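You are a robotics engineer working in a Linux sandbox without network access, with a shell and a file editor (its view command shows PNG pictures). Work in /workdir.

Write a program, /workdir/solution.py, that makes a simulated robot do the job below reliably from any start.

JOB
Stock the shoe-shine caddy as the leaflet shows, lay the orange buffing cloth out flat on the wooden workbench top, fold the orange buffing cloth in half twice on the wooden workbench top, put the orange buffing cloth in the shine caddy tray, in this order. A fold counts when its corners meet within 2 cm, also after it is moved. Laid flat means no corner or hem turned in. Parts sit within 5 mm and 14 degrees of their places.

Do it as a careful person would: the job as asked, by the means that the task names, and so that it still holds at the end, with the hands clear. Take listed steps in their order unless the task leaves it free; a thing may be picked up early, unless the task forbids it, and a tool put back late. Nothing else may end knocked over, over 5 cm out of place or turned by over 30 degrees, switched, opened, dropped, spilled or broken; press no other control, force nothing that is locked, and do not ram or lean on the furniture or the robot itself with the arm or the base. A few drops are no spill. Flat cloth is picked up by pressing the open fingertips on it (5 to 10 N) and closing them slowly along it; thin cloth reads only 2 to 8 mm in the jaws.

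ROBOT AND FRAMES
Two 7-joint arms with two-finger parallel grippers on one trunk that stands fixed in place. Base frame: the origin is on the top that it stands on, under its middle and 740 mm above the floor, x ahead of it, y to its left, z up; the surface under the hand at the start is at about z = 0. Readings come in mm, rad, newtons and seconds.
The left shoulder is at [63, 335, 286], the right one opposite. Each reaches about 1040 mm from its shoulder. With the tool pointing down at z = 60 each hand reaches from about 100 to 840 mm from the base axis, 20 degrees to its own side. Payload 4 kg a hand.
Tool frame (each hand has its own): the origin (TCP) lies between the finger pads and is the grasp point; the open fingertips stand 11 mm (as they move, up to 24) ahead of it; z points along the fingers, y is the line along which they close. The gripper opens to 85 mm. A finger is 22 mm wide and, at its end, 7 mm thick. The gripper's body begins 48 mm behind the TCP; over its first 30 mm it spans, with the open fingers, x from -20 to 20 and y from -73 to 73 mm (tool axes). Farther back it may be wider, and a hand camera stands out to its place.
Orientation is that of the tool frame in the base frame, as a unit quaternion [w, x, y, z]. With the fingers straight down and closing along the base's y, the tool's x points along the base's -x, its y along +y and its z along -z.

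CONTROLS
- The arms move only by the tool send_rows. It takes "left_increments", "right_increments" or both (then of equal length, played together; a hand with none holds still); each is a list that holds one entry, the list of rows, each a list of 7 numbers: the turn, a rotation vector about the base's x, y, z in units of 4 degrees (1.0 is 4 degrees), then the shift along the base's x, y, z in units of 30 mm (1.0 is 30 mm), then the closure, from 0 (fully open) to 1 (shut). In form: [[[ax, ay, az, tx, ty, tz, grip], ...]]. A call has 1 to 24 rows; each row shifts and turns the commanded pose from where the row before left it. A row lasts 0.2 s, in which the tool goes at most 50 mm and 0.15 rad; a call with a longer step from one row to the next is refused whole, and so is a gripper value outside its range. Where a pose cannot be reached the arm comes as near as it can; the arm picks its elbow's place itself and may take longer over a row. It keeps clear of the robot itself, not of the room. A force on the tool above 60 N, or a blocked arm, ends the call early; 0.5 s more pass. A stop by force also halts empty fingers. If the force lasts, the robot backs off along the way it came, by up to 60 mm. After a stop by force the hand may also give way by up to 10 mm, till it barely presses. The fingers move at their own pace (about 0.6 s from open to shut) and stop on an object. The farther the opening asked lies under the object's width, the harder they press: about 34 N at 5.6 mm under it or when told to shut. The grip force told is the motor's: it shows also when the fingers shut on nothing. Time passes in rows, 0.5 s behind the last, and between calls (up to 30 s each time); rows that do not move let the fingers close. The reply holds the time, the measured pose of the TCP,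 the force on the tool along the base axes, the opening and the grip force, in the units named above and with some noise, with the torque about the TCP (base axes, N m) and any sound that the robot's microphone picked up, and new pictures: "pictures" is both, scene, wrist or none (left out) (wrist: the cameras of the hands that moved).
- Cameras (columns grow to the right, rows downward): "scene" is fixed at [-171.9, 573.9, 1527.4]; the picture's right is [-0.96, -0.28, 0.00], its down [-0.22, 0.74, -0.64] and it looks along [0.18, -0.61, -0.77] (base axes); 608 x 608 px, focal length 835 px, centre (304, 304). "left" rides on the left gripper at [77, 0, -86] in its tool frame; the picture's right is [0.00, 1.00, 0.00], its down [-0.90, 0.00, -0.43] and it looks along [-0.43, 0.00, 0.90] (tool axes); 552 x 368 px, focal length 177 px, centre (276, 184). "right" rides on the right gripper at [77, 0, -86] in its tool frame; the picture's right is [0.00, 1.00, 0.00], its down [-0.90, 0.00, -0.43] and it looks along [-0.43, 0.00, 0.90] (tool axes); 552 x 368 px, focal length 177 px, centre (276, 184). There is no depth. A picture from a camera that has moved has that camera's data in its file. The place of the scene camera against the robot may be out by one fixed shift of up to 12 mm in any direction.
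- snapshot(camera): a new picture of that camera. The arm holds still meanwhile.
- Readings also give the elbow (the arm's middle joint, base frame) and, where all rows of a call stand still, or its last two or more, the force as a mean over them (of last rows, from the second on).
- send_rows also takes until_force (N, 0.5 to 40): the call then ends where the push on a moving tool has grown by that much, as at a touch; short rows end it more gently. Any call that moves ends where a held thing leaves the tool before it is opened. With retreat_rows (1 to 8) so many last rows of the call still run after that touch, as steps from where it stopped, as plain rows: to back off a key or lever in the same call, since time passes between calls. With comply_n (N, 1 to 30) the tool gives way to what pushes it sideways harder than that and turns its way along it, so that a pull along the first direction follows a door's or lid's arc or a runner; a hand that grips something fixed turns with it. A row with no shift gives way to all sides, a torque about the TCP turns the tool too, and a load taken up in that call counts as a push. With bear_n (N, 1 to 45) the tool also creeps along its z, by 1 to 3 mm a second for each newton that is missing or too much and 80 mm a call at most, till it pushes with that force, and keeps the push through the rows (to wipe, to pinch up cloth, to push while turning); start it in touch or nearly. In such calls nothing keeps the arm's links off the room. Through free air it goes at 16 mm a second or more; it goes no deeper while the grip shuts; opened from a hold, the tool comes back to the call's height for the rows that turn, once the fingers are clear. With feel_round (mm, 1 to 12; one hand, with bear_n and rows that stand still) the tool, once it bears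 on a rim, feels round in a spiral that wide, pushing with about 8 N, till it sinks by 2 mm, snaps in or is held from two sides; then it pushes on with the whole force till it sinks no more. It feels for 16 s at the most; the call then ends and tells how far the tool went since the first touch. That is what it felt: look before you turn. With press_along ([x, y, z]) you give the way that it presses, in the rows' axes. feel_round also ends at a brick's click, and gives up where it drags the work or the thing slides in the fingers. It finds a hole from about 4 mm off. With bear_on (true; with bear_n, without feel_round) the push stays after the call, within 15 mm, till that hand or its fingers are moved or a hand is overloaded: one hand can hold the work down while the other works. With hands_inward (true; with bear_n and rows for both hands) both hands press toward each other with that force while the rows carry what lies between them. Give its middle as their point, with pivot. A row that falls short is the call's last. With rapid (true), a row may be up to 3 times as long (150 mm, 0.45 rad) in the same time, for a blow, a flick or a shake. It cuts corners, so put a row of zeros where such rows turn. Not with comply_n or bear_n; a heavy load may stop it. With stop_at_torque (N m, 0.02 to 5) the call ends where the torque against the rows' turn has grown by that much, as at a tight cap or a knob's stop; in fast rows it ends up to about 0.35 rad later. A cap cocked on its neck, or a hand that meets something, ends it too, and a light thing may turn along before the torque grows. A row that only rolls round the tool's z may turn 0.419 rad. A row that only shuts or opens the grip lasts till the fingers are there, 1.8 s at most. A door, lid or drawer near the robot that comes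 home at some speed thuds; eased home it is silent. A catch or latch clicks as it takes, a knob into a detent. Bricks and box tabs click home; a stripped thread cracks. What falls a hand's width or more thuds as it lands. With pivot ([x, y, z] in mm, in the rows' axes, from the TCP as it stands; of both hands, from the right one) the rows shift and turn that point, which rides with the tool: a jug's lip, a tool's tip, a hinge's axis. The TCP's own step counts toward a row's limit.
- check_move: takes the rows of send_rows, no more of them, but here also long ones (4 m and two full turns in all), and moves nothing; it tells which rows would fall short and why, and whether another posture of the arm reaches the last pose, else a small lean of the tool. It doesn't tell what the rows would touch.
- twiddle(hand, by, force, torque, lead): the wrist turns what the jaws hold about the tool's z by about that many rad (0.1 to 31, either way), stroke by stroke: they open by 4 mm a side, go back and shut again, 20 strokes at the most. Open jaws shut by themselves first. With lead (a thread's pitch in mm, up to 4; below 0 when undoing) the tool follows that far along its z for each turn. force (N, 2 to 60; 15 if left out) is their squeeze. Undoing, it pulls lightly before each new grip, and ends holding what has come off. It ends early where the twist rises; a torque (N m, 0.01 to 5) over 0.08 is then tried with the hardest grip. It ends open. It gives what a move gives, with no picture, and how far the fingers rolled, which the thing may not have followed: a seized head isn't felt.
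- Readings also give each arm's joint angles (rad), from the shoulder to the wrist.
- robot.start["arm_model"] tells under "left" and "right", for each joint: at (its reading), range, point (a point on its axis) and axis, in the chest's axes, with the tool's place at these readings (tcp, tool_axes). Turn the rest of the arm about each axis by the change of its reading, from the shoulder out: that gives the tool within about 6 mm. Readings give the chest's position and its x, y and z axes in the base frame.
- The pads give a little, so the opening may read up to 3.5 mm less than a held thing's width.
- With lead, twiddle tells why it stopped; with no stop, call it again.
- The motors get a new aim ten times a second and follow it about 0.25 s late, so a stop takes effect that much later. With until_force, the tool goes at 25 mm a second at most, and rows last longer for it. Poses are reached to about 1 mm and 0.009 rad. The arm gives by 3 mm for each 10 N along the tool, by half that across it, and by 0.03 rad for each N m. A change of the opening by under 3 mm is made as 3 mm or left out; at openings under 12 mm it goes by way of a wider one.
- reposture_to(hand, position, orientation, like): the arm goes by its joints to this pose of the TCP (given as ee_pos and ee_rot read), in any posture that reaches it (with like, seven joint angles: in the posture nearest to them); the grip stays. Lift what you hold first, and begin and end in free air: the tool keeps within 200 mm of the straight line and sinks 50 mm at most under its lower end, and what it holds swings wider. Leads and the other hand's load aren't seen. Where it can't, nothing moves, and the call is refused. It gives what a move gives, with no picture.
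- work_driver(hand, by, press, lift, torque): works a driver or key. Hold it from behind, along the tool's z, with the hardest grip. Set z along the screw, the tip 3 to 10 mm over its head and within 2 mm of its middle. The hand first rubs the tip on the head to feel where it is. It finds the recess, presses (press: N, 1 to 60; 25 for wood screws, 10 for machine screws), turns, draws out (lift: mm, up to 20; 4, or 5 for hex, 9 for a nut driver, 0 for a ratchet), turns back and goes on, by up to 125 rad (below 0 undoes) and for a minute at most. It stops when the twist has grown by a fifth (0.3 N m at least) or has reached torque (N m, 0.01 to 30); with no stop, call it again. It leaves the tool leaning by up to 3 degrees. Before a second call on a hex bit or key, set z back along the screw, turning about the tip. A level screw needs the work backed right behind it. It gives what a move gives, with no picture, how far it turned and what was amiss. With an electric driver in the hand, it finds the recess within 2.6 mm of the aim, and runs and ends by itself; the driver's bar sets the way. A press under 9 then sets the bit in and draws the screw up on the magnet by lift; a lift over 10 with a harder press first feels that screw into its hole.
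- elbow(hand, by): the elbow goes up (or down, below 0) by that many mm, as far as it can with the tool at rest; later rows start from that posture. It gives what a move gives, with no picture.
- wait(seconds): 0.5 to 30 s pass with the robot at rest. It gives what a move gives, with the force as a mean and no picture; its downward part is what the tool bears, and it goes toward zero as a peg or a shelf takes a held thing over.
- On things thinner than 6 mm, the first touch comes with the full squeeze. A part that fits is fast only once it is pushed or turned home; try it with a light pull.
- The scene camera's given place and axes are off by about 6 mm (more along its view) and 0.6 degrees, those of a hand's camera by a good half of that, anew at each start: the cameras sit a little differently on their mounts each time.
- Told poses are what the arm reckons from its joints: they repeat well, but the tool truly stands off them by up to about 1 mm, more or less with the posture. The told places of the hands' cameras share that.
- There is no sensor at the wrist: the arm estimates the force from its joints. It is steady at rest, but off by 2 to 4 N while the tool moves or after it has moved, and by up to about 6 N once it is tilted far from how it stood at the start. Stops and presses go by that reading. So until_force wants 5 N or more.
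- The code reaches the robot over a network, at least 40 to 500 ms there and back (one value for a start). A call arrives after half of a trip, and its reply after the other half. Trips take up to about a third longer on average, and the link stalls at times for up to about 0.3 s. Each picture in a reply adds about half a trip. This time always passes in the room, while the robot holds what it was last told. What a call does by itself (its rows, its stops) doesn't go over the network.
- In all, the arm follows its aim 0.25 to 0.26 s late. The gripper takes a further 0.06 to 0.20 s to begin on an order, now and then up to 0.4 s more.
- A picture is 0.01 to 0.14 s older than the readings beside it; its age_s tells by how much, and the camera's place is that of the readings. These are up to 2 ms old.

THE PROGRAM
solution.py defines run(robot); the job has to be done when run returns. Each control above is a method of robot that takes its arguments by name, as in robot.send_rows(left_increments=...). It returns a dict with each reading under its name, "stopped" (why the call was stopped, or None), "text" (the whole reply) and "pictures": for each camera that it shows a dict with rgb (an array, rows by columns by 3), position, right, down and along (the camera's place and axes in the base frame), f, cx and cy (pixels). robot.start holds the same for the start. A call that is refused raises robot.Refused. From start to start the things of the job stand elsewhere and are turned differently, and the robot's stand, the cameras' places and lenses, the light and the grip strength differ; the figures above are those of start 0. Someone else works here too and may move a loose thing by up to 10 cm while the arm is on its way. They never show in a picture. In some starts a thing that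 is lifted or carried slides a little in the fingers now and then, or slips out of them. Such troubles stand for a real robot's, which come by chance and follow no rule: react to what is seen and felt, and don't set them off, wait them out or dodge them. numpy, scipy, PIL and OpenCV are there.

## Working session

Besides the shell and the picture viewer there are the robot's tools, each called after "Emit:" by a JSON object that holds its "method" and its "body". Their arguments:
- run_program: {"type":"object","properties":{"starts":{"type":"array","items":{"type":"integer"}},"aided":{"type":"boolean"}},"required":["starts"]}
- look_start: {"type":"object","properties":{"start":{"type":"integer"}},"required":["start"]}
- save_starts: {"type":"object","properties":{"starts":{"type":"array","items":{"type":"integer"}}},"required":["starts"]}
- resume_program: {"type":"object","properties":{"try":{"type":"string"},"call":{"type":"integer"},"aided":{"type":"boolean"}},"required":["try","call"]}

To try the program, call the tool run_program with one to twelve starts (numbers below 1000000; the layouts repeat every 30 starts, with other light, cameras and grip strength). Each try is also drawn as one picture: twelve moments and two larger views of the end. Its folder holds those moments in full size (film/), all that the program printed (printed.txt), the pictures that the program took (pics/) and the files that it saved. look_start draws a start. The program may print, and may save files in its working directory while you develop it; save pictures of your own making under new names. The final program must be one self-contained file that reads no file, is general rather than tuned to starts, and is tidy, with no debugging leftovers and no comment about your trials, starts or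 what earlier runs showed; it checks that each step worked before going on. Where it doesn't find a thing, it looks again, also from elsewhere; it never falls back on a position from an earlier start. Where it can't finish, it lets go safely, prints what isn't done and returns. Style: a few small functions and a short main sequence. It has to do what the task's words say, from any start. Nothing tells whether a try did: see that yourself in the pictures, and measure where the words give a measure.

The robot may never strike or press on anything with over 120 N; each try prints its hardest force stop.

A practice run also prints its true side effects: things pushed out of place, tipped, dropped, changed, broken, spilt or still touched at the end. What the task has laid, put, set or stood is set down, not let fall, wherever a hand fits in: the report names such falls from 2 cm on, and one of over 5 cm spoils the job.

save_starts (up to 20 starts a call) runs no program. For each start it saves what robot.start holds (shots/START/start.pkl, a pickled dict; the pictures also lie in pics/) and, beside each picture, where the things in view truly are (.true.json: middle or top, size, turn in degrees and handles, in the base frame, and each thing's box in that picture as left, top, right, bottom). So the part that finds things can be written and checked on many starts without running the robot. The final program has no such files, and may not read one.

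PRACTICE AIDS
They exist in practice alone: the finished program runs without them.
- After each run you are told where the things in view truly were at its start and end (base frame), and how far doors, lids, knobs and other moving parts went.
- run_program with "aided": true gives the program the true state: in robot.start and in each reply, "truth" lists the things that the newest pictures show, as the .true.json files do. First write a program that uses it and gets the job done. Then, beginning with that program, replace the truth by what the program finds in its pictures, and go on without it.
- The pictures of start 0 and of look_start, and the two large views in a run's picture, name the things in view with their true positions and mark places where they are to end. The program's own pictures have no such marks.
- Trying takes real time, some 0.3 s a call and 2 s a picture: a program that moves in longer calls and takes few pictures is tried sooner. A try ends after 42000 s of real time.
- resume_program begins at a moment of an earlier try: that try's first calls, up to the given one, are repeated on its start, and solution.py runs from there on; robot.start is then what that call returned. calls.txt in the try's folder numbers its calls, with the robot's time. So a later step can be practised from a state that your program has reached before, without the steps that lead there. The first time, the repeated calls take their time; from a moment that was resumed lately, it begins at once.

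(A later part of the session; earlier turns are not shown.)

```bash
cd /workdir/dev; cat p0_head.py p1_view.py p2_arm.py
```

```text
"""Stocks the shoe-shine caddy, then lays the buffing cloth flat, folds it twice and puts it in the tray.

Lengths are in mm and angles in rad, in the robot's base frame unless a name says otherwise.
"""
from contextlib import suppress
from itertools import combinations, permutations, product, takewhile

import cv2
import numpy as np
from scipy import ndimage
from scipy.spatial.transform import Rotation

UP = np.array([0.0, 0.0, 1.0])
EDGE_STRENGTH = 0.5
OPEN = 85.0
UPPER_ARM, FOREARM, HAND = 421.0, 314.0, 310.0


# ---------------------------------------------------------------- geometry and pictures

def unit(v):
    v = np.asarray(v, float)
    return v / np.maximum(np.linalg.norm(v, axis=-1, keepdims=True), 1e-9)


def dot(a, b):
    return (a * b).sum(-1)


def arccos(value):
    return np.arccos(np.clip(value, -1, 1))


def wrapped(angle):
    return (angle + np.pi) % (2 * np.pi) - np.pi


def times(lengths, vectors):
    return np.asarray(lengths, float)[..., None] * vectors


def turn(rotvec):
    shape = np.shape(rotvec)
    return Rotation.from_rotvec(np.reshape(rotvec, (-1, 3))).as_matrix().reshape(shape + (3,))


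def between(a, b):
    """The turn from axes a to axes b, as a rotation vector."""
    return Rotation.from_matrix(b @ a.T).as_rotvec()


def heading(angle):
    return np.stack([np.cos(angle), np.sin(angle), np.zeros(np.shape(angle))], -1)


def bearing(v):
    return np.arctan2(v[..., 1], v[..., 0])


def at_height(point, z):
    return np.array([point[0], point[1], z], float)


class Frame:
    """A place on the bench: an origin and a turn about the vertical."""

    def __init__(self, x, y, yaw):
        self.origin, self.yaw, self.axes = np.array([x, y, 0.0]), yaw, turn(UP * yaw)

    def world(self, local):
        return np.asarray(local, float) @ self.axes.T + self.origin

    def local(self, world):
        return (np.asarray(world, float) - self.origin) @ self.axes


class View:
    """A hand camera's picture. The mount is the camera's shift and turn against its told place."""

    def __init__(self, picture, pos, rot, gap, mount):
        self.picture, self.pos, self.rot, self.gap, self.f = picture, pos, rot, gap, picture['f']
        self.middle = np.array([picture['cx'], picture['cy']]) - 0.5
        self.remount(mount)
        self.tones, self.edges = tones(picture['rgb']), edge_image(picture['rgb'])
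        self.lines = cv2.GaussianBlur(cv2.morphologyEx(self.edges[..., 1], cv2.MORPH_TOPHAT, np.ones((7, 7))), (0, 0), 0.5)
        self.free = np.zeros(self.tones.shape[:2], np.float32)
        self.free[3:int(self.project(pos + rot @ [23, 0, -48])[1]), 3:-3] = 1
        finger = [(x * half, gap / 2 + y, z) for half, ys, z in ((12, (-1, 9), tip_ahead(gap) + 1), (14, (-1, 18), tip_ahead(gap) - 36),
                                                                 (20, (0, 34), -40), (20, (-15, 40), -50)) for x in (-1, 1) for y in ys]
        for side, piece in product((-1, 1), (finger[:12], finger[8:])):
            corners = self.project(pos + np.multiply(piece, [1, side, 1]) @ rot.T)
            cv2.fillConvexPoly(self.free, cv2.convexHull(corners.round().astype(np.int32)), 0)

    def remount(self, mount):
        told = np.array([self.picture[name] for name in ('right', 'down', 'along')], float)
        self.axes, self.eye = turn(mount[3:]) @ told, self.picture['position'] + mount[:3] @ told

    def project(self, points):
        d = (np.asarray(points, float) - self.eye) @ self.axes.T
        return self.middle + self.f * d[..., :2] / np.maximum(d[..., 2:], 1.0)

    def at(self, image, points):
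        return sample(image, self.project(points))

    def sees(self, points):
        return self.at(self.free, points) > 0.9

    def drawn(self, edges, shown=True):
        """The pixels of edge points and of their neighbours along the edge, and which of them can be seen."""
        return self.project(np.stack([edges[:, 0], edges[:, 0] + edges[:, 1]], 1)), self.sees(edges[:, 0]) & shown


def sample(image, pixels):
    """The image's values at the pixels (any array of column, row pairs); zero outside it."""
    flat = np.asarray(pixels, np.float32).reshape(-1, 2)
    padded = np.resize(flat, (len(flat) // 1024 + 1, 1024, 2))
    values = cv2.remap(image, padded, None, cv2.INTER_LINEAR)
    return values.reshape(-1, *image.shape[2:])[:len(flat)].reshape(pixels.shape[:-1] + image.shape[2:])


def line(a, b, count):
    """Points along a straight edge, each with its direction."""
    a, b = np.array(a, float), np.array(b, float)
    share = (np.arange(count)[:, None] + 0.5) / count
    return np.stack([a + share * (b - a), np.tile(unit(b - a), (count, 1))], 1)


def circle(centre, radius, count):
    """Points round a level circle, each with its direction."""
    angle = np.arange(count) * 2 * np.pi / count
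    out = np.stack([np.cos(angle), np.sin(angle), 0 * angle], 1)
    return np.stack([centre + radius * out, np.cross(UP, out)], 1)


def placed(edges, axes, origin):
    moved = edges @ axes.T
    moved[:, 0] += origin
    return moved


def nearest_edges(image, pixels, normals, reach):
    """How far along each normal the clearest edge lies (in a grey image: the clearest line), and how strong it is."""
    steps = np.arange(-reach - 1, reach + 1.01, 0.5)
    along = normals[:, ::-1] * [1, -1]
    lines = pixels[:, None] + steps[:, None] * normals[:, None]
    profile = sum(sample(image, lines + side * along[:, None]) for side in (-1, 0, 1)) / 3
    slope = profile[:, 1:-1] if image.ndim == 2 else np.linalg.norm(profile[:, 2:] - profile[:, :-2], axis=-1)
    peak = (slope[:, 1:-1] >= slope[:, :-2]) & (slope[:, 1:-1] >= slope[:, 2:])
    merit = slope[:, 1:-1] * peak * np.exp(-0.7 * (steps[2:-2] / reach) ** 2)
    rows, best = np.arange(len(pixels)), merit.argmax(1) + 1
    before, top, after = slope[rows, best - 1], slope[rows, best], slope[rows, best + 1]
    shift = np.clip(0.25 * (before - after) / np.minimum(before - 2 * top + after, -1e-6), -0.5, 0.5)
    return steps[best + 1] + shift, top * (merit.max(1) > 0)


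def fit_edges(outline, guess, spread, images, reaches):
    """Moves a model till its outline lies on the edges in the images.

    outline(x) gives the model as drawn in each image. Returns x and the share of the outline that is borne out.
    """
    guess, spread = np.array(guess, float), np.array(spread, float)
    x = guess.copy()
    for reach in reaches:
        drawn = outline(x)
        normals = [unit(ends[:, 1] - ends[:, 0])[:, ::-1] * [1, -1] for ends, _ in drawn]
        found = [nearest_edges(image, ends[:, 0], normal, reach)
                 for image, (ends, _), normal in zip(images, drawn, normals)]
        offset, strength = np.concatenate(found, axis=1)
        seen, normals = np.concatenate([seen for _, seen in drawn]), np.concatenate(normals)

        def across(state):
            return (np.concatenate([ends[:, 0] for ends, _ in outline(state)]) * normals).sum(1)

        now = across(x)
        slopes = np.stack([(across(x + 0.01 * step) - now) / 0.01 for step in np.diag(spread)], 1)
        trust, step = seen * np.clip(strength / EDGE_STRENGTH, 0, 1) ** 2, np.zeros(len(x))
        for _ in range(5):
            weight = trust / (1 + ((offset - slopes @ step) / (0.25 * reach)) ** 2)
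            step = np.linalg.solve(slopes.T @ (slopes * weight[:, None]) + 4 * np.eye(len(x)),
                                   slopes.T @ (weight * offset) - 4 * (x - guess) / spread)
        x = x + step * spread
    agreed = trust * np.exp(-(offset - slopes @ step) ** 2)
    return x, agreed.sum() / max(seen.sum(), 1)


def edge_image(rgb):
    """A smoothed picture in which edges in the shade count nearly as much as those in the light."""
    return cv2.GaussianBlur(np.sqrt(rgb.astype(np.float32) + 10), (0, 0), 0.6)



def tones(rgb):
    """How red, how yellow, how light and how rosy each pixel is."""
    red, green, blue = cv2.split(np.log(cv2.GaussianBlur(rgb.astype(np.float32), (0, 0), 0.6) + 6))
    return np.dstack([red - green, green - blue, red, red - 1.6 * green + 0.6 * blue])


# ---------------------------------------------------------------- arms

HOVER = 310.0
RESTS = {'left': (60, 15, 430, 0.6), 'right': (290, -480, 390, 2.5)}
LEANS = np.r_[[0 * UP], 0.22 * heading(np.arange(6) * np.pi / 3), 0.46 * heading((np.arange(8) + 0.5) * np.pi / 4)]


class Unfinished(Exception):
    """A step of the job could not be done."""


def require(done, otherwise):
    if not done:
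        raise Unfinished(otherwise)


def pointing(yaw, pitch=0.0):
    """Tool axes with the fingers down and the camera behind them as seen along yaw.

    A pitch above zero swings the fingers away from the camera's side.
    """
    return turn(times(yaw, UP)) @ turn(times(pitch, [0, -1, 0])) @ np.diag([-1.0, 1.0, -1.0])


def tip_ahead(gap):
    """How far the fingertips stand ahead of the TCP."""
    return 24 - 13 * (gap / OPEN) ** 2.4


def hand_balls(gap):
    """Balls (x, y, z, radius in the tool frame) that fill the hand."""
    finger = [(x, 3.5, z, 3.7) for x in (-7.5, 7.5) for z in (-3.7, -15)]
    finger += [(0, 7, -33, 12), (0, 13, -50, 15), (0, 11, -73, 20)]
    fingers = [(x, side * (gap / 2 + y), tip_ahead(gap) + z, r) for x, y, z, r in finger for side in (-1, 1)]
    fingers += [(0, side * y, z, 9) for y, z in ((55 + 0.08 * gap, -63 - 0.28 * gap), (41 + 0.28 * gap, -45 - 0.22 * gap)) for side in (-1, 1)]
    body = [(0, 0, -88, 40), (0, 0, -130, 43), (0, 0, -190, 48), (0, 0, -250, 48), (0, 0, -HAND, 56), (50, 0, -105, 18),
            (86, 0, -102, 26), (52, 26, -165, 27), (52, -26, -165, 27), (-48, 0, -118, 20)]
    return np.array(fingers + body, float)


class Hand:
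    """One arm, with its latest readings. Methods that take a pose also take arrays of poses."""

    def __init__(self, robot, side):
        model = robot.start['arm_model'][side]
        self.robot, self.side, self.sense = robot, side, model['axis'][0][2]
        self.shoulder = robot.start['chest position'] + at_height(model['point'][0], 0)
        self.mount, self.rest = np.zeros(6), (np.array(RESTS[side][:3], float), pointing(RESTS[side][3]))
        self.read(robot.start)
        self.opening = OPEN

    def read(self, reply):
        self.pos = np.array(reply[self.side + '_ee_pos'], float)
        self.rot = Rotation.from_quat(np.roll(reply[self.side + '_ee_rot'], -1)).as_matrix()
        self.gap, self.force = reply[self.side + '_finger_gap'], np.array(reply[self.side + '_contact_force'], float)
        self.joints = reply[self.side + '_joint angles']

    def raise_elbow(self):
        """Brings an elbow that has strayed to the side back to the top."""
        if abs(self.joints[2]) > 0.22:
            with suppress(self.robot.Refused):
                self.read(self.robot.elbow(hand=self.side, by=60))

    def look(self):
        return View(self.robot.snapshot(camera=self.side)['pictures'][self.side], self.pos, self.rot, self.gap, self.mount)

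    def posture(self, pos, rot):
        """The elbow, the joint angles and the room left to the arm's limits, with the elbow at its highest."""
        out = pos - HAND * rot[..., 2] - self.shoulder
        span, azimuth = np.linalg.norm(out, axis=-1), bearing(out)
        shoulder = arccos(out[..., 2] / span) - arccos((UPPER_ARM ** 2 + span ** 2 - FOREARM ** 2) / (2 * UPPER_ARM * span))
        upper = times(np.sin(shoulder), heading(azimuth)) + times(np.cos(shoulder), UP)
        fore, across = unit(out - UPPER_ARM * upper), heading(azimuth + np.pi / 2)
        hinge = np.cross(fore, rot[..., 2])
        swivel = np.arctan2(dot(hinge, np.cross(across, fore)), dot(hinge, across))
        bend, twist = arccos(dot(fore, rot[..., 2])), np.arctan2(dot(hinge, rot[..., 0]), -dot(hinge, rot[..., 1]))
        inward, sideways = bend * np.cos(swivel), bend * np.sin(swivel)
        sideways = np.sign(sideways) * np.maximum(abs(sideways) - 0.3, 0)  # the elbow takes up a small sideways bend
        flip = np.where(-inward > abs(sideways), -1, 1)
        roll = np.arctan2(flip * sideways, flip * inward)
        twist = wrapped(twist + swivel - roll)
        angles = np.min([2.04 - bend, 3.05 - abs(twist), shoulder + 0.45], axis=0)
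        joints = [azimuth, shoulder, 0 * span, arccos(dot(upper, fore)), roll, flip * bend, twist]
        return self.shoulder + UPPER_ARM * upper, np.stack(joints, -1), np.min([span - 243, 730 - span, 150 * angles], axis=0)

    def balls(self, pos, rot, gap):
        """The centres and the radii of balls that fill the hand and the arm."""
        hand, elbow, wrist = hand_balls(gap), self.posture(pos, rot)[0], pos - HAND * rot[..., 2]
        arm = [wrist + k / 4 * (elbow - wrist) for k in (1, 2, 3, 4)] + [elbow + k / 5 * (self.shoulder - elbow) for k in (1, 2, 3)]
        centres = hand[:, :3] @ np.swapaxes(rot, -1, -2) + pos[..., None, :]
        return np.concatenate([centres, np.stack(arm, -2)], -2), np.r_[hand[:, 3], [56] * len(arm)]

    def room(self, pos, rot, gap, solids):
        """The least room that a pose leaves, to the arm's limits or to the solids."""
        return np.minimum(self.posture(pos, rot)[2], clearance(*self.balls(pos, rot, gap), solids))

    def eased(self, point, rot, solids, ahead=0.0, gap=OPEN):
        """The pose that puts the place so far ahead of the TCP on the point, leant to gain room; and that room."""
        rots = turn(LEANS) @ rot[..., None, :, :]
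        room = self.room(point[..., None, :] - ahead * rots[..., 2], rots, gap, solids)
        best = (np.minimum(room, 25) - 20 * np.linalg.norm(LEANS, axis=1)).argmax(-1)[..., None]
        rot = np.take_along_axis(rots, best[..., None, None], -3)[..., 0, :, :]
        return point - ahead * rot[..., 2], rot, np.take_along_axis(room, best, -1)[..., 0]

    def at_rest(self):
        return Solid(self.rest[0] + 180 * UP, [85, 0, 205])

    def way(self, start, goal, shares):
        """Poses on the straight way; the turn about the vertical goes the way round that the wrist can follow."""
        ends = []
        for pos, rot in (start, goal):
            lean = unit(np.cross(-UP, rot[:, 2])) * arccos(-rot[2, 2])
            about = np.pi + self.posture(pos, rot)[1][[0, 6]].sum()
            ends.append(np.r_[pos, lean, about + wrapped(bearing(-turn(-lean) @ rot[:, 0]) - about)])
        states = ends[0] + np.outer(shares, ends[1] - ends[0])
        return list(zip(states[:, :3], turn(states[:, 3:6]) @ pointing(states[:, 6])))


def rows_for(paths, openings):
    return {hand.side + '_increments': [[
        [*np.degrees(between(a[1], b[1])) / 4, *(b[0] - a[0]) / 30, float(np.clip(1 - opening / OPEN, 0, 1))]
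        for a, b, opening in zip([(hand.pos, hand.rot)] + path, path, openings[hand])]] for hand, path in paths.items()}


def send(paths, openings, **options):
    """Plays one pose and one opening a row. Returns False if the hands did not get to the end."""
    hands = list(paths)
    for first in range(0, len(paths[hands[0]]), 24):
        part, opening = ({hand: rows[hand][first:first + 24] for hand in hands} for rows in (paths, openings))
        reply = hands[0].robot.send_rows(**rows_for(part, opening), **options)
        for hand in hands:
            hand.read(reply)
            hand.opening = opening[hand][-1]
        if reply['stopped'] or any(np.linalg.norm(hand.pos - part[hand][-1][0]) > 12
                                   or np.linalg.norm(between(hand.rot, part[hand][-1][1])) > 0.09 for hand in hands):
            return False
    return True


def paths_through(goals, step, angle):
    paths = {hand: [(hand.pos, hand.rot)] for hand in goals[0]}
    for goal in goals:
        rows = 1
        for hand, path in paths.items():
            fine = hand.way(path[-1], goal[hand], np.linspace(0, 1, 11))
            rows = max(rows, np.linalg.norm(fine[-1][0] - fine[0][0]) / step,
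                       10 * max(np.linalg.norm(between(a[1], b[1])) for a, b in zip(fine, fine[1:])) / angle)
        for hand, path in paths.items():
            path += hand.way(path[-1], goal[hand], np.linspace(0, 1, int(np.ceil(rows)) + 1)[1:])
    return {hand: path[1:] for hand, path in paths.items()}


def move(*goals, step=42, angle=0.125, **options):
    """Takes the hands through the goals, each a dict of hand to pose. Returns whether they got there."""
    paths = paths_through(goals, step, angle)
    return send(paths, {hand: [hand.opening] * len(path) for hand, path in paths.items()}, **options)


def can_move(*goals):
    paths = paths_through(goals, 1000, 1.5)
    robot = next(iter(paths)).robot
    try:
        reply = robot.check_move(**rows_for(paths, {hand: [hand.opening] * len(path) for hand, path in paths.items()}))
    except robot.Refused:
        return False
    return 'would fall short' not in reply['text']


def grip(hands, opening, rows=1, **options):
    """Brings the fingers to an opening."""
    return send({hand: [(hand.pos, hand.rot)] * rows for hand in hands},
                {hand: np.linspace(hand.opening, opening, rows + 1)[1:] for hand in hands}, **options)


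def shift(hands, by, **options):
    return move({hand: (hand.pos + by, hand.rot) for hand in hands}, **options)


def rise(hands, solids):
    low = [hand for hand in hands if hand.pos[2] < HOVER - 10]
    return not low or move({hand: hand.eased(at_height(hand.pos, HOVER), hand.rot, solids, gap=hand.opening)[:2] for hand in low})


def swing(hand, pos, rot):
    """Goes to a pose high over the bench and takes up the posture with the elbow at its highest."""
    like = hand.posture(pos, rot)[1] * np.where(np.arange(7) % 2, 1, hand.sense)
    try:
        hand.read(hand.robot.reposture_to(hand=hand.side, position=pos.tolist(), like=like.tolist(),
                                          orientation=np.roll(Rotation.from_matrix(rot).as_quat(), 1).tolist()))
    except hand.robot.Refused:
        return can_move({hand: (pos, rot)}) and move({hand: (pos, rot)})
    return np.linalg.norm(hand.pos - pos) < 6


def stand_by(hand):
    """Takes a hand out of the way, to its own side."""
    return np.linalg.norm(hand.pos - hand.rest[0]) < 20 or swing(hand, *hand.rest)


def poses_along(hand, poses):
    """The places and the axes of the tool at short steps along a way."""
    steps = [step for a, b in zip(poses, poses[1:]) for step in hand.way(a, b, np.linspace(0, 1, 13))]
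    return tuple(np.array(values) for values in zip(*steps))


def travel(hand, pose, solids, high=False):
    """Takes a hand to a pose, over whatever stands between. By the high way the arm also takes up its best posture."""
    for up in () if high else (0, 60, 130):
        way = [(at_height(pos, max(hand.pos[2], pose[0][2]) + up), rot) for pos, rot in ((hand.pos, hand.rot), pose)]
        goals = [{hand: step} for step in way + [pose]]
        if hand.room(*poses_along(hand, way), hand.opening, solids).min() > 12 and can_move(*goals):
            return move(*goals)
    over = [hand.eased(at_height(pos, max(pos[2], HOVER)), rot, solids)[:2] for pos, rot in ((hand.pos, hand.rot), pose)]
    return move({hand: over[0]}) and swing(hand, *over[1]) and move({hand: pose})


def look_from(hand, point, yaw, solids, high=False):
    """Takes a picture from the point, or from as much higher as it takes to have room."""
    hand.opening = OPEN
    for up in (0, 40, 80, 140, 220):
        pos, rot, room = hand.eased(point + UP * up, pointing(yaw), solids)
        if room > 4 and travel(hand, (pos, rot), solids, high):
            break
    return hand.look()


class Solid:
    """A box, or a cylinder about its own z whose half sizes are (radius, 0, half its length)."""

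    def __init__(self, centre, half, axes=np.eye(3)):
        self.centre, self.half, self.axes = np.array(centre, float), np.array(half, float), axes

    def distance(self, points):
        x, y, z = np.abs(np.tensordot(self.axes, points - self.centre, (0, -1)))
        x, y = (np.hypot(x, y), 0 * y - 1e3) if self.half[1] == 0 else (x, y)
        x, y, z = x - self.half[0], y - self.half[1], z - self.half[2]
        outside = np.sqrt(np.maximum(x, 0) ** 2 + np.maximum(y, 0) ** 2 + np.maximum(z, 0) ** 2)
        return outside + np.minimum(np.maximum(np.maximum(x, y), z), 0)


def clearance(centres, radii, solids):
    return np.min([(solid.distance(centres) - radii).min(-1) for solid in solids], axis=0)


def apart(a, b):
    """The room between two arms, each given by its balls."""
    (centres_a, radii_a), (centres_b, radii_b) = ((centres[..., radii > 10, :], radii[radii > 10]) for centres, radii in (a, b))
    distance = np.linalg.norm(centres_a[..., None, :] - centres_b[..., None, :, :], axis=-1)
    return (distance - radii_a[:, None] - radii_b).min((-1, -2))


def robot_solids(hands):
    """The mast between the arms, and the arms' pedestals."""
    mast = [Solid([0, 0, 48], [50, 0, 48]), Solid([-18, 0, 106], [88, 30, 16]),
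            Solid([-106, 0, 500], [20, 0, 410], turn([0, -0.265, 0]))]
    return mast + [Solid(at_height(hand.shoulder, 170), [48, 0, 170]) for hand in hands]
```

```bash
cd /workdir/dev; sed -n 1,330p p5_cloth.py
```

```text
# ---------------------------------------------------------------- seeing the cloth

SHORT, LONG = 294.0, 315.0
CLOTH = (SHORT * LONG) ** 0.5
V = dict(gap1=40, rolls=(0.6, 0.3, 0), roll=0.05, tip=32)


def cloth_outline(view, bench):
    """The largest orange patch on the bench or in the tray, as evenly spaced points that run anticlockwise round it."""
    image = ((view.tones - bench.wood) @ np.float32([1, 0.6, 0, 0])) * view.free
    for z in (3, 24):
        orange = cv2.GaussianBlur(view.at(image, PLAN.points + UP * (z - 3)), (0, 0), 0.6) * bench.top
        mask = largest_patch(ndimage.binary_opening(orange > 0.3, iterations=6))
        if mask.sum() * PLAN.cell ** 2 < 0.05 * CLOTH ** 2:
            return None
        if not in_caddy(bench.caddy, PLAN.points[mask].mean(0)):
            break
    mask = largest_patch(ndimage.binary_opening(orange > (0.42 + z / 150) * np.median(orange[mask]), iterations=2))
    contour = max(cv2.findContours(mask.astype(np.uint8), cv2.RETR_EXTERNAL, cv2.CHAIN_APPROX_NONE)[0], key=len)
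    ring = PLAN.place(ndimage.gaussian_filter1d(contour[:, 0].astype(float), 1.0, axis=0, mode='wrap'))
    run = np.r_[0, np.cumsum(np.linalg.norm(np.roll(ring, -1, 0) - ring, axis=1))]
    even = np.arange(0, run[-1], 2.0)
    ring = np.stack([np.interp(even, run[:-1], ring[:, k], period=run[-1]) for k in range(3)], 1)
    return ring if area_of(ring) > 0 else ring[::-1]


def area_of(ring):
    return np.cross(ring, np.roll(ring, -1, 0))[:, 2].sum() / 2


def tips_of(ring):
    """The outline's points that stick out: the index of each, its inward bearing and its odds of being a corner."""
    def opening(near, far):
        ahead, behind = np.roll(ring, -far, 0) - np.roll(ring, -near, 0), np.roll(ring, far, 0) - np.roll(ring, near, 0)
        return np.arctan2(np.cross(ahead, behind)[:, 2], dot(ahead, behind)) % (2 * np.pi), ahead

    sharp, (wide, ahead) = opening(0, 12)[0], opening(4, 16)
    odds = 2.5 - 1.6 * np.maximum(sharp, 1.6) + 0.3 * np.exp(-((wide - np.pi / 2) / 0.4) ** 2)
    picks = np.flatnonzero((sharp == ndimage.minimum_filter1d(sharp, 21, mode='wrap')) & (sharp < max(2.6, sharp.min() + 0.1)))
    return [(k, bearing(ahead[k]) + wide[k] / 2, odds[k]) for k in picks]


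def hem_odds(ring, first, last):
    """The log odds that two tips are the corners of one hem: best if they are sharp and a long straight edge joins them."""
    edge = min((np.roll(ring, -i, 0)[:(j - i) % len(ring) + 1] for i, j in permutations((first[0], last[0]))), key=len)
    length, bent = np.linalg.norm(edge[-1] - edge[0]), np.ptp(edge @ np.cross(UP, unit(edge[-1] - edge[0])))
    return first[2] + last[2] + min(length, 290) / 80 - max(length - LONG - 3, 0) / 10 - 0.9 * np.log(bent + 3) - 9 * (length < 160)


def side_of(ring, a, b, reach):
    """The straight line, as a point and a direction, that the outline follows from near a to near b."""
    way = unit(b - a)
    share, off = (ring - a) @ way / np.linalg.norm(b - a), (ring - a) @ np.cross(UP, way)
    near = ring[(abs(off) < reach) & (abs(share - 0.5) < 0.42)]
    if len(near) < 15:
        return a, way
    return near.mean(0), np.linalg.svd(near - near.mean(0), full_matrices=False)[2][0]


class Sheet:
    """The cloth's outline, with the four-sided figure that fits it and how far the two differ."""

    def __init__(self, ring):
        corners = np.array([at_height(p, 3) for p in cv2.boxPoints(cv2.minAreaRect(ring[:, :2].astype(np.float32)))])
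        corners = corners if area_of(corners) > 0 else corners[::-1]
        for reach in (30, 14, 8):
            sides = [side_of(ring, corners[k - 1], corners[k], reach) for k in range(4)]
            corners = np.array([p + d * np.cross(q - p, e)[2] / (np.cross(d, e)[2] + 1e-9)
                                for (p, d), (q, e) in zip(sides, sides[1:] + sides[:1])])
        edges = np.roll(corners, -1, 0) - corners
        self.ring, self.corners, self.middle = ring, corners, ring.mean(0)
        self.share, self.sides = area_of(ring) / CLOTH ** 2, np.linalg.norm(edges, axis=1)
        self.blunt = np.linalg.norm(ring - corners[:, None], axis=-1).min(1)
        off = abs(np.cross(unit(edges), ring[:, None] - corners)[..., 2])
        self.ragged = np.array([off[off.argmin(1) == k, k].max(initial=0) for k in range(4)])
        self.lacking = self.short_of([SHORT, LONG])

    def short_of(self, size):
        return min((np.tile(pair, 2) - self.sides for pair in permutations(size)), key=np.linalg.norm)

    def fits(self, size, under, over, blunt):
        """Whether the outline is a rectangle of that size, with no side farther under or over it and no corner blunter."""
        return -over < self.short_of(size).min() and self.short_of(size).max() < under and max(*self.blunt, *self.ragged) < blunt

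    def is_whole(self, lacking, blunt):
        return self.fits([SHORT, LONG], lacking, 25, blunt)

    def side(self, k):
        return self.corners[[k, (k + 1) % 4]]

    def axis(self, way):
        """The back and the front end of the middle line or diagonal that points that way."""
        lines = [(ends[k - 2], ends[k]) for ends in (self.corners, (self.corners + np.roll(self.corners, 1, 0)) / 2) for k in range(4)]
        return max(lines, key=lambda ends: unit(ends[1] - ends[0]) @ way)


def look_down(hands, bench, point, height):
    """Takes a picture with the right hand's camera that high over the point."""
    left, right = hands
    turns = np.arange(-2, 3) * np.pi / 4
    rot = turn(LEANS)[:, None] @ pointing(bearing(right.shoulder - point) + turns)
    pos = at_height(point, height) - rot @ [162 - height / 4, 0, -86]
    merit = np.minimum(right.room(pos, rot, OPEN, bench.solids + [left.at_rest()]), 20) * 3
    best = np.unravel_index((merit - 100 * abs(rot[..., 2, 0]) - 20 * abs(rot[..., 2, 1]) - 4 * abs(turns)).argmax(), merit.shape)
    stand_by(left)
    swing(right, pos[best], rot[best])
    return right.look()


def find_cloth(hands, bench, guess, height=525):
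    """Looks down on the cloth from over its middle."""
    others = [bench.middle + bench.frame.axes @ [u, v, 0] for u, v in ((0, 0), (0, -200), (300, -200))]
    for _ in range(6):
        ring = cloth_outline(look_down(hands, bench, guess, height), bench)
        if ring is not None and np.linalg.norm((ring.mean(0) - guess)[:2]) < 70:
            return Sheet(ring)
        if ring is None and not others:
            break
        guess = others.pop(0) if ring is None else ring.mean(0)
    raise Unfinished('the cloth is not to be seen')


def measure_brink(hands, bench):
    """Gives the left hand a resting place well away from the brink, and measures the bench's edge there from close by."""
    left, brink = hands[0], bench.brink
    rests = [(at_height(left.shoulder + 320 * heading(angle), 430), pointing(angle + 2.17)) for angle in np.radians([-90, -60, -30])]
    left.rest = max(rests, key=lambda rest: 20 * min(left.room(*rest, OPEN, bench.solids), 10) + min(
        np.linalg.norm((rest[0] - place)[:2]) for place in (brink.origin, bench.middle)))
    view, edge = look_down(hands, bench, brink.world([-40, 0, 0]), 420), line([0, -80, 0], [0, 80, 0], 40)
    (by,), quality = fit_edges(lambda x: [view.drawn(placed(edge, brink.axes, brink.world([x[0], 0, 0])))], [0], [20], [view.edges], (9, 4, 2))
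    note('brink', bench.caddy.local(brink.world([by, 0, 0])), quality)
    bench.brink = Frame(*brink.world([by, 0, 0])[:2], brink.yaw)


# ---------------------------------------------------------------- carrying the cloth

class Pinch:
    """A place to pinch: the point where the ridge comes to stand, its bearing and the opening to start from.

    Slant is the angle between the ridge and the cloth's trail when it is laid; leeway lists other turns that will do.
    With a sweep, one finger stays put and the other comes to it in that direction.
    """

    def __init__(self, point, ridge, gap, slant=np.pi / 2, leeway=(), sweep=0 * UP, level=0):
        self.point, self.ridge, self.gap = at_height(point, level + 1), ridge, gap
        self.slant, self.turns, self.sweep = slant, np.r_[0, leeway], sweep

    def moved(self, old, new):
        """The same pinch once the cloth has gone from one frame to another."""
        return Pinch(new.world(old.local(self.point)), self.ridge + new.yaw - old.yaw, self.gap, self.slant, self.turns[1:])


class Carry:
    """A way to move the cloth: each hand's poses, from over its pinch, through the pinch, along its track."""

    def __init__(self, merit, *holds):
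        self.merit, self.gap = merit, holds[0][1].gap
        self.poses = {hand: (pos, rot) for hand, _, pos, rot in holds}
        self.still = {hand: np.sign(rot[1, :, 1] @ pinch.sweep) for hand, pinch, _, rot in holds}
        self.lane, self.taut, self.pressed = None, False, False

    def at(self, k, up=0.0):
        return {hand: (pos[k] + UP * up, rot[k]) for hand, (pos, rot) in self.poses.items()}

    def rest(self, first):
        return [self.at(k) for k in range(first, len(next(iter(self.poses.values()))[0]))]

    def span(self, k):
        (a, _), (b, _) = self.poses.values()
        return np.linalg.norm(a[k] - b[k])

    def widen(self, by, first):
        (a, _), (b, _) = self.poses.values()
        step = unit((a - b)[first:] * [1, 1, 0]) * by / 2
        a[first:] += step
        b[first:] -= step


def pinch_poses(hand, pinch, solids):
    """The poses in which the fingertips can stand on the cloth: their yaws, places, axes and merits."""
    turns, halves, pitches = np.array(list(product(pinch.turns, (0, np.pi), np.linspace(-0.6, 0.6, 7)))).T
    yaws = pinch.ridge + turns + halves
    rot = pointing(yaws, pitches)
    pos = pinch.point - pinch.gap / 2 * pinch.sweep - tip_ahead(pinch.gap) * rot[..., 2] + times(11 * abs(np.sin(pitches)) + 1, UP)
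    room = np.min([hand.room(pos + UP * up, rot, pinch.gap, solids) for up in (0, 80)], axis=0)
    merit = np.minimum(room, 25) - 50 * abs(pitches) - 25 * abs(turns)
    return [values[room > 6] for values in (yaws, pos, rot, merit)]


def holds_for(hand, pinch, track, solids, other=None):
    """A hand's best ways to pinch and then to follow a track (points, and the cloth's turns and leans there).

    On a track with leans the hand moves as one with the cloth. On others it leans to gain room, also from the other
    hand, whose pinch and track are then given.
    """
    firm = len(track) > 2
    points, others = (np.r_[[at_height(job[0].point, HOVER)], job[1][0]] for job in ((pinch, track), other or (pinch, track)))
    yaws, pos, rot, merit = pinch_poses(hand, pinch, solids + [hand_over(other[0].point)] if other and not firm else solids)
    if not len(yaws):
        return pos, rot, merit
    wanted = pointing(yaws[:, None] + np.r_[0, track[1]])
    _, rots, room = hand.eased(points, wanted, solids + [hand_over(others[:, None, None])] if other else solids, tip_ahead(0), 20)
    if firm:
        rots[:, 1:] = wanted[:, 1:] = turn(track[2]) @ turn(times(track[1], UP)) @ rot[:, None]
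        room = hand.room(points - tip_ahead(0) * rots[..., 2], rots, 20, solids)
    leaning, room = arccos(dot(rots[..., 2], wanted[..., 2])), room.min(1)
    pos, rot = np.insert(points - tip_ahead(0) * rots[..., 2], 1, pos, axis=1), np.insert(rots, 1, rot, axis=1)
    swivel, twist = abs(np.diff(hand.posture(pos, rot)[1][..., [4, 6]], axis=1)).T
    merit = merit + np.minimum(room, 25) - 20 * (leaning.mean(1) + leaning[:, -1]) - 6 * firm * swivel.sum(0)
    merit = np.where((room > 5) & (twist.max(0) < np.pi), merit, -np.inf)
    best = [k for k in np.argsort(-merit) if merit[k] > -np.inf and (firm or merit[k] == merit[yaws == yaws[k]].max())]
    return pos[best], rot[best], merit[best]


def hand_over(point):
    return Solid(point + UP * 230, [60, 0, 170])


def carries_for(hands, pinches, tracks, solids):
    """The ways in which one hand for each pinch can take it along its track."""
    jobs, found, gap = list(zip(pinches, tracks)), [], pinches[0].gap
    if len(jobs) == 1:
        return [Carry(merit, (hand, pinches[0], pos, rot)) for hand in hands for pos, rot, merit in zip(
            *holds_for(hand, *jobs[0], solids + [other.at_rest() for other in hands if other is not hand]))]
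    for first, second in (hands, hands[::-1]):
        if unit(first.shoulder - second.shoulder) @ unit(tracks[0][0][-1] - tracks[1][0][-1]) < -0.3:
            continue
        a = holds_for(first, *jobs[0], solids, jobs[1])
        b = holds_for(second, *jobs[1], solids, jobs[0]) if len(a[2]) else a
        if len(b[2]):
            room = apart(first.balls(a[0][:, None], a[1][:, None], gap), second.balls(b[0], b[1], gap)).min(-1)
            merit = a[2][:, None] + b[2] + 0.6 * np.minimum(room, 70)
            i, j = np.unravel_index(np.where(room > 15, merit, -np.inf).argmax(), merit.shape)
            if room[i, j] > 15:
                found.append(Carry(merit[i, j], (first, pinches[0], a[0][i], a[1][i]), (second, pinches[1], b[0][j], b[1][j])))
    return found


def touches_for(hands, pinches, solids):
    return carries_for(hands, pinches, [(pinch.point[None] + 60 * UP, [0]) for pinch in pinches], solids)


def lanes_on(bench, ahead, turns, shifts=(0, -50, 50)):
    """Places to lay cloth, as (merit, frame): it is drawn in along the frame's x and its held edge ends at the origin."""
    return [(-abs(by) / 5, Frame(*(bench.middle + ahead * heading(yaw) + by * bench.frame.axes[:, 1])[:2], yaw))
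            for yaw in bench.frame.yaw + np.radians(turns) for by in shifts]


def trailing(hang, drop, roll=0.0):
    """The way that lays hanging cloth out flat, as rows of place along the lane, height and roll of the hands.

    The hem touches down at a glancing angle. Rolling the fingers back keeps the lower layers from landing short.
    """
    return np.array([[-hang - 90, hang + 14, roll], [-0.95 * hang - 15, 0.92 * hang - 6, roll], [-0.5 * hang - 15, 0.45 * hang, roll],
                     [-25, 28, roll], [0, drop, roll]])


def tracks_to(lane, pinches, laying):
    """How the pinches, the left one first, lift the cloth and lay it in the lane; and how far it swings."""
    leans = times(np.r_[0, 0, laying[0, 2] / 2, laying[:, 2]], lane.axes[:, 1])
    laying, left, right = lane.world(laying[:, [0, 2, 1]] * [1, 0, 1]), pinches[0].point, pinches[-1].point
    middle, over, high = at_height((left + right) / 2, 0), at_height(laying[0], 0), UP * (laying[0, 2] + 10)
    centres = np.r_[[middle + 40 * UP, middle + high, (middle + over) / 2 + high], laying]
    shares, tracks = np.interp(np.arange(len(centres)), [1, 3], [0, 1]), []
    swung = wrapped(lane.yaw + np.pi / 2 - bearing(left - right)) if len(pinches) == 2 else 0
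    for side, pinch in zip((1, -1), pinches):
        turned = swung + wrapped(lane.yaw + np.pi + side * pinch.slant - pinch.ridge - swung)
        across = np.linalg.norm(left - right) * heading(lane.yaw + np.pi / 2 + (shares - 1) * swung)
        tracks.append((centres + side * across / 2, shares * turned, leans)[:2 + leans.any()])
    return tracks, swung


def carries_to(lanes, hands, pinches, laying, bench):
    """The ways to lay the cloth in these lanes. Of two pinches, the first ends on the left."""
    found = []
    for merit, lane in lanes if all(bench.brink.local(pinch.point)[0] < -30 for pinch in pinches) else []:
        tracks, swung = tracks_to(lane, pinches, laying)
        for carry in carries_for(hands, pinches, tracks, bench.solids) if abs(swung) < (1.2 if laying[0, 2] else 2.2) else []:
            carry.merit, carry.lane = carry.merit + merit - 8 * abs(tracks[0][1][-1]), lane
            found.append(carry)
    return found


def get_ready(hands, carries):
    """Takes the hands over the pinches of the best carry that the arms can follow, and returns it."""
    for carry in sorted(carries, key=lambda carry: -carry.merit)[:4]:
        if all(swing(hand, *carry.at(0)[hand]) if hand in carry.poses else stand_by(hand) for hand in hands[::-1]) and can_move(*carry.rest(1)):
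            return carry
        stand_by(hands[0])
    return None


def holds_cloth(hand):
    return hand.opening == 0 and 0.6 < hand.gap < 25


def press_on(carry, force=8):
    """Sets the fingertips on the cloth. Returns whether they got there."""
    for hand in carry.poses:
        hand.opening = carry.gap
    return move(carry.at(1, up=80), carry.at(1, up=25), carry.at(1, up=10), carry.at(1, up=4)) and grip(list(carry.poses), carry.gap, rows=4, bear_n=force)


def stroke(carry, opening, force):
    """Opens or shuts fingers that press on the cloth."""
    paths, gaps = {}, {}
    for hand, still in carry.still.items():
        gaps[hand] = np.linspace(hand.opening, opening, int(abs(opening - hand.opening) / 6) + 2)[1:]
        aside = times(still * (hand.opening - gaps[hand]) / 2, hand.rot[:, 1])
        ahead = times(np.maximum(tip_ahead(hand.opening) - tip_ahead(gaps[hand]), 0), hand.rot[:, 2])
        paths[hand] = [(pos, hand.rot) for pos in hand.pos + aside + ahead]
    return send(paths, gaps, bear_n=force)


def pinch_up(carry):
    """Presses the open fingertips on the cloth, shuts them and lifts a little."""
    if press_on(carry):
        stroke(carry, 0, 8)
        shift(carry.poses, UP * 15, step=10)


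def tauten(carry):
    """Draws the hands apart till the cloth between them is straight, and widens the rest of the carry to match."""
    a, b = carry.poses
    way, before, slack = unit((a.pos - b.pos) * [1, 1, 0]), a.force - b.force, 300 - carry.span(5)
    move({a: (a.pos + way * slack / 2, a.rot), b: (b.pos - way * slack / 2, b.rot)}, step=2.5, until_force=7)
    pull = max(0.0, (before - a.force + b.force) @ way / 2)
    carry.widen((a.pos - b.pos) @ way - carry.span(5) - 0.6 * pull, 5)
```

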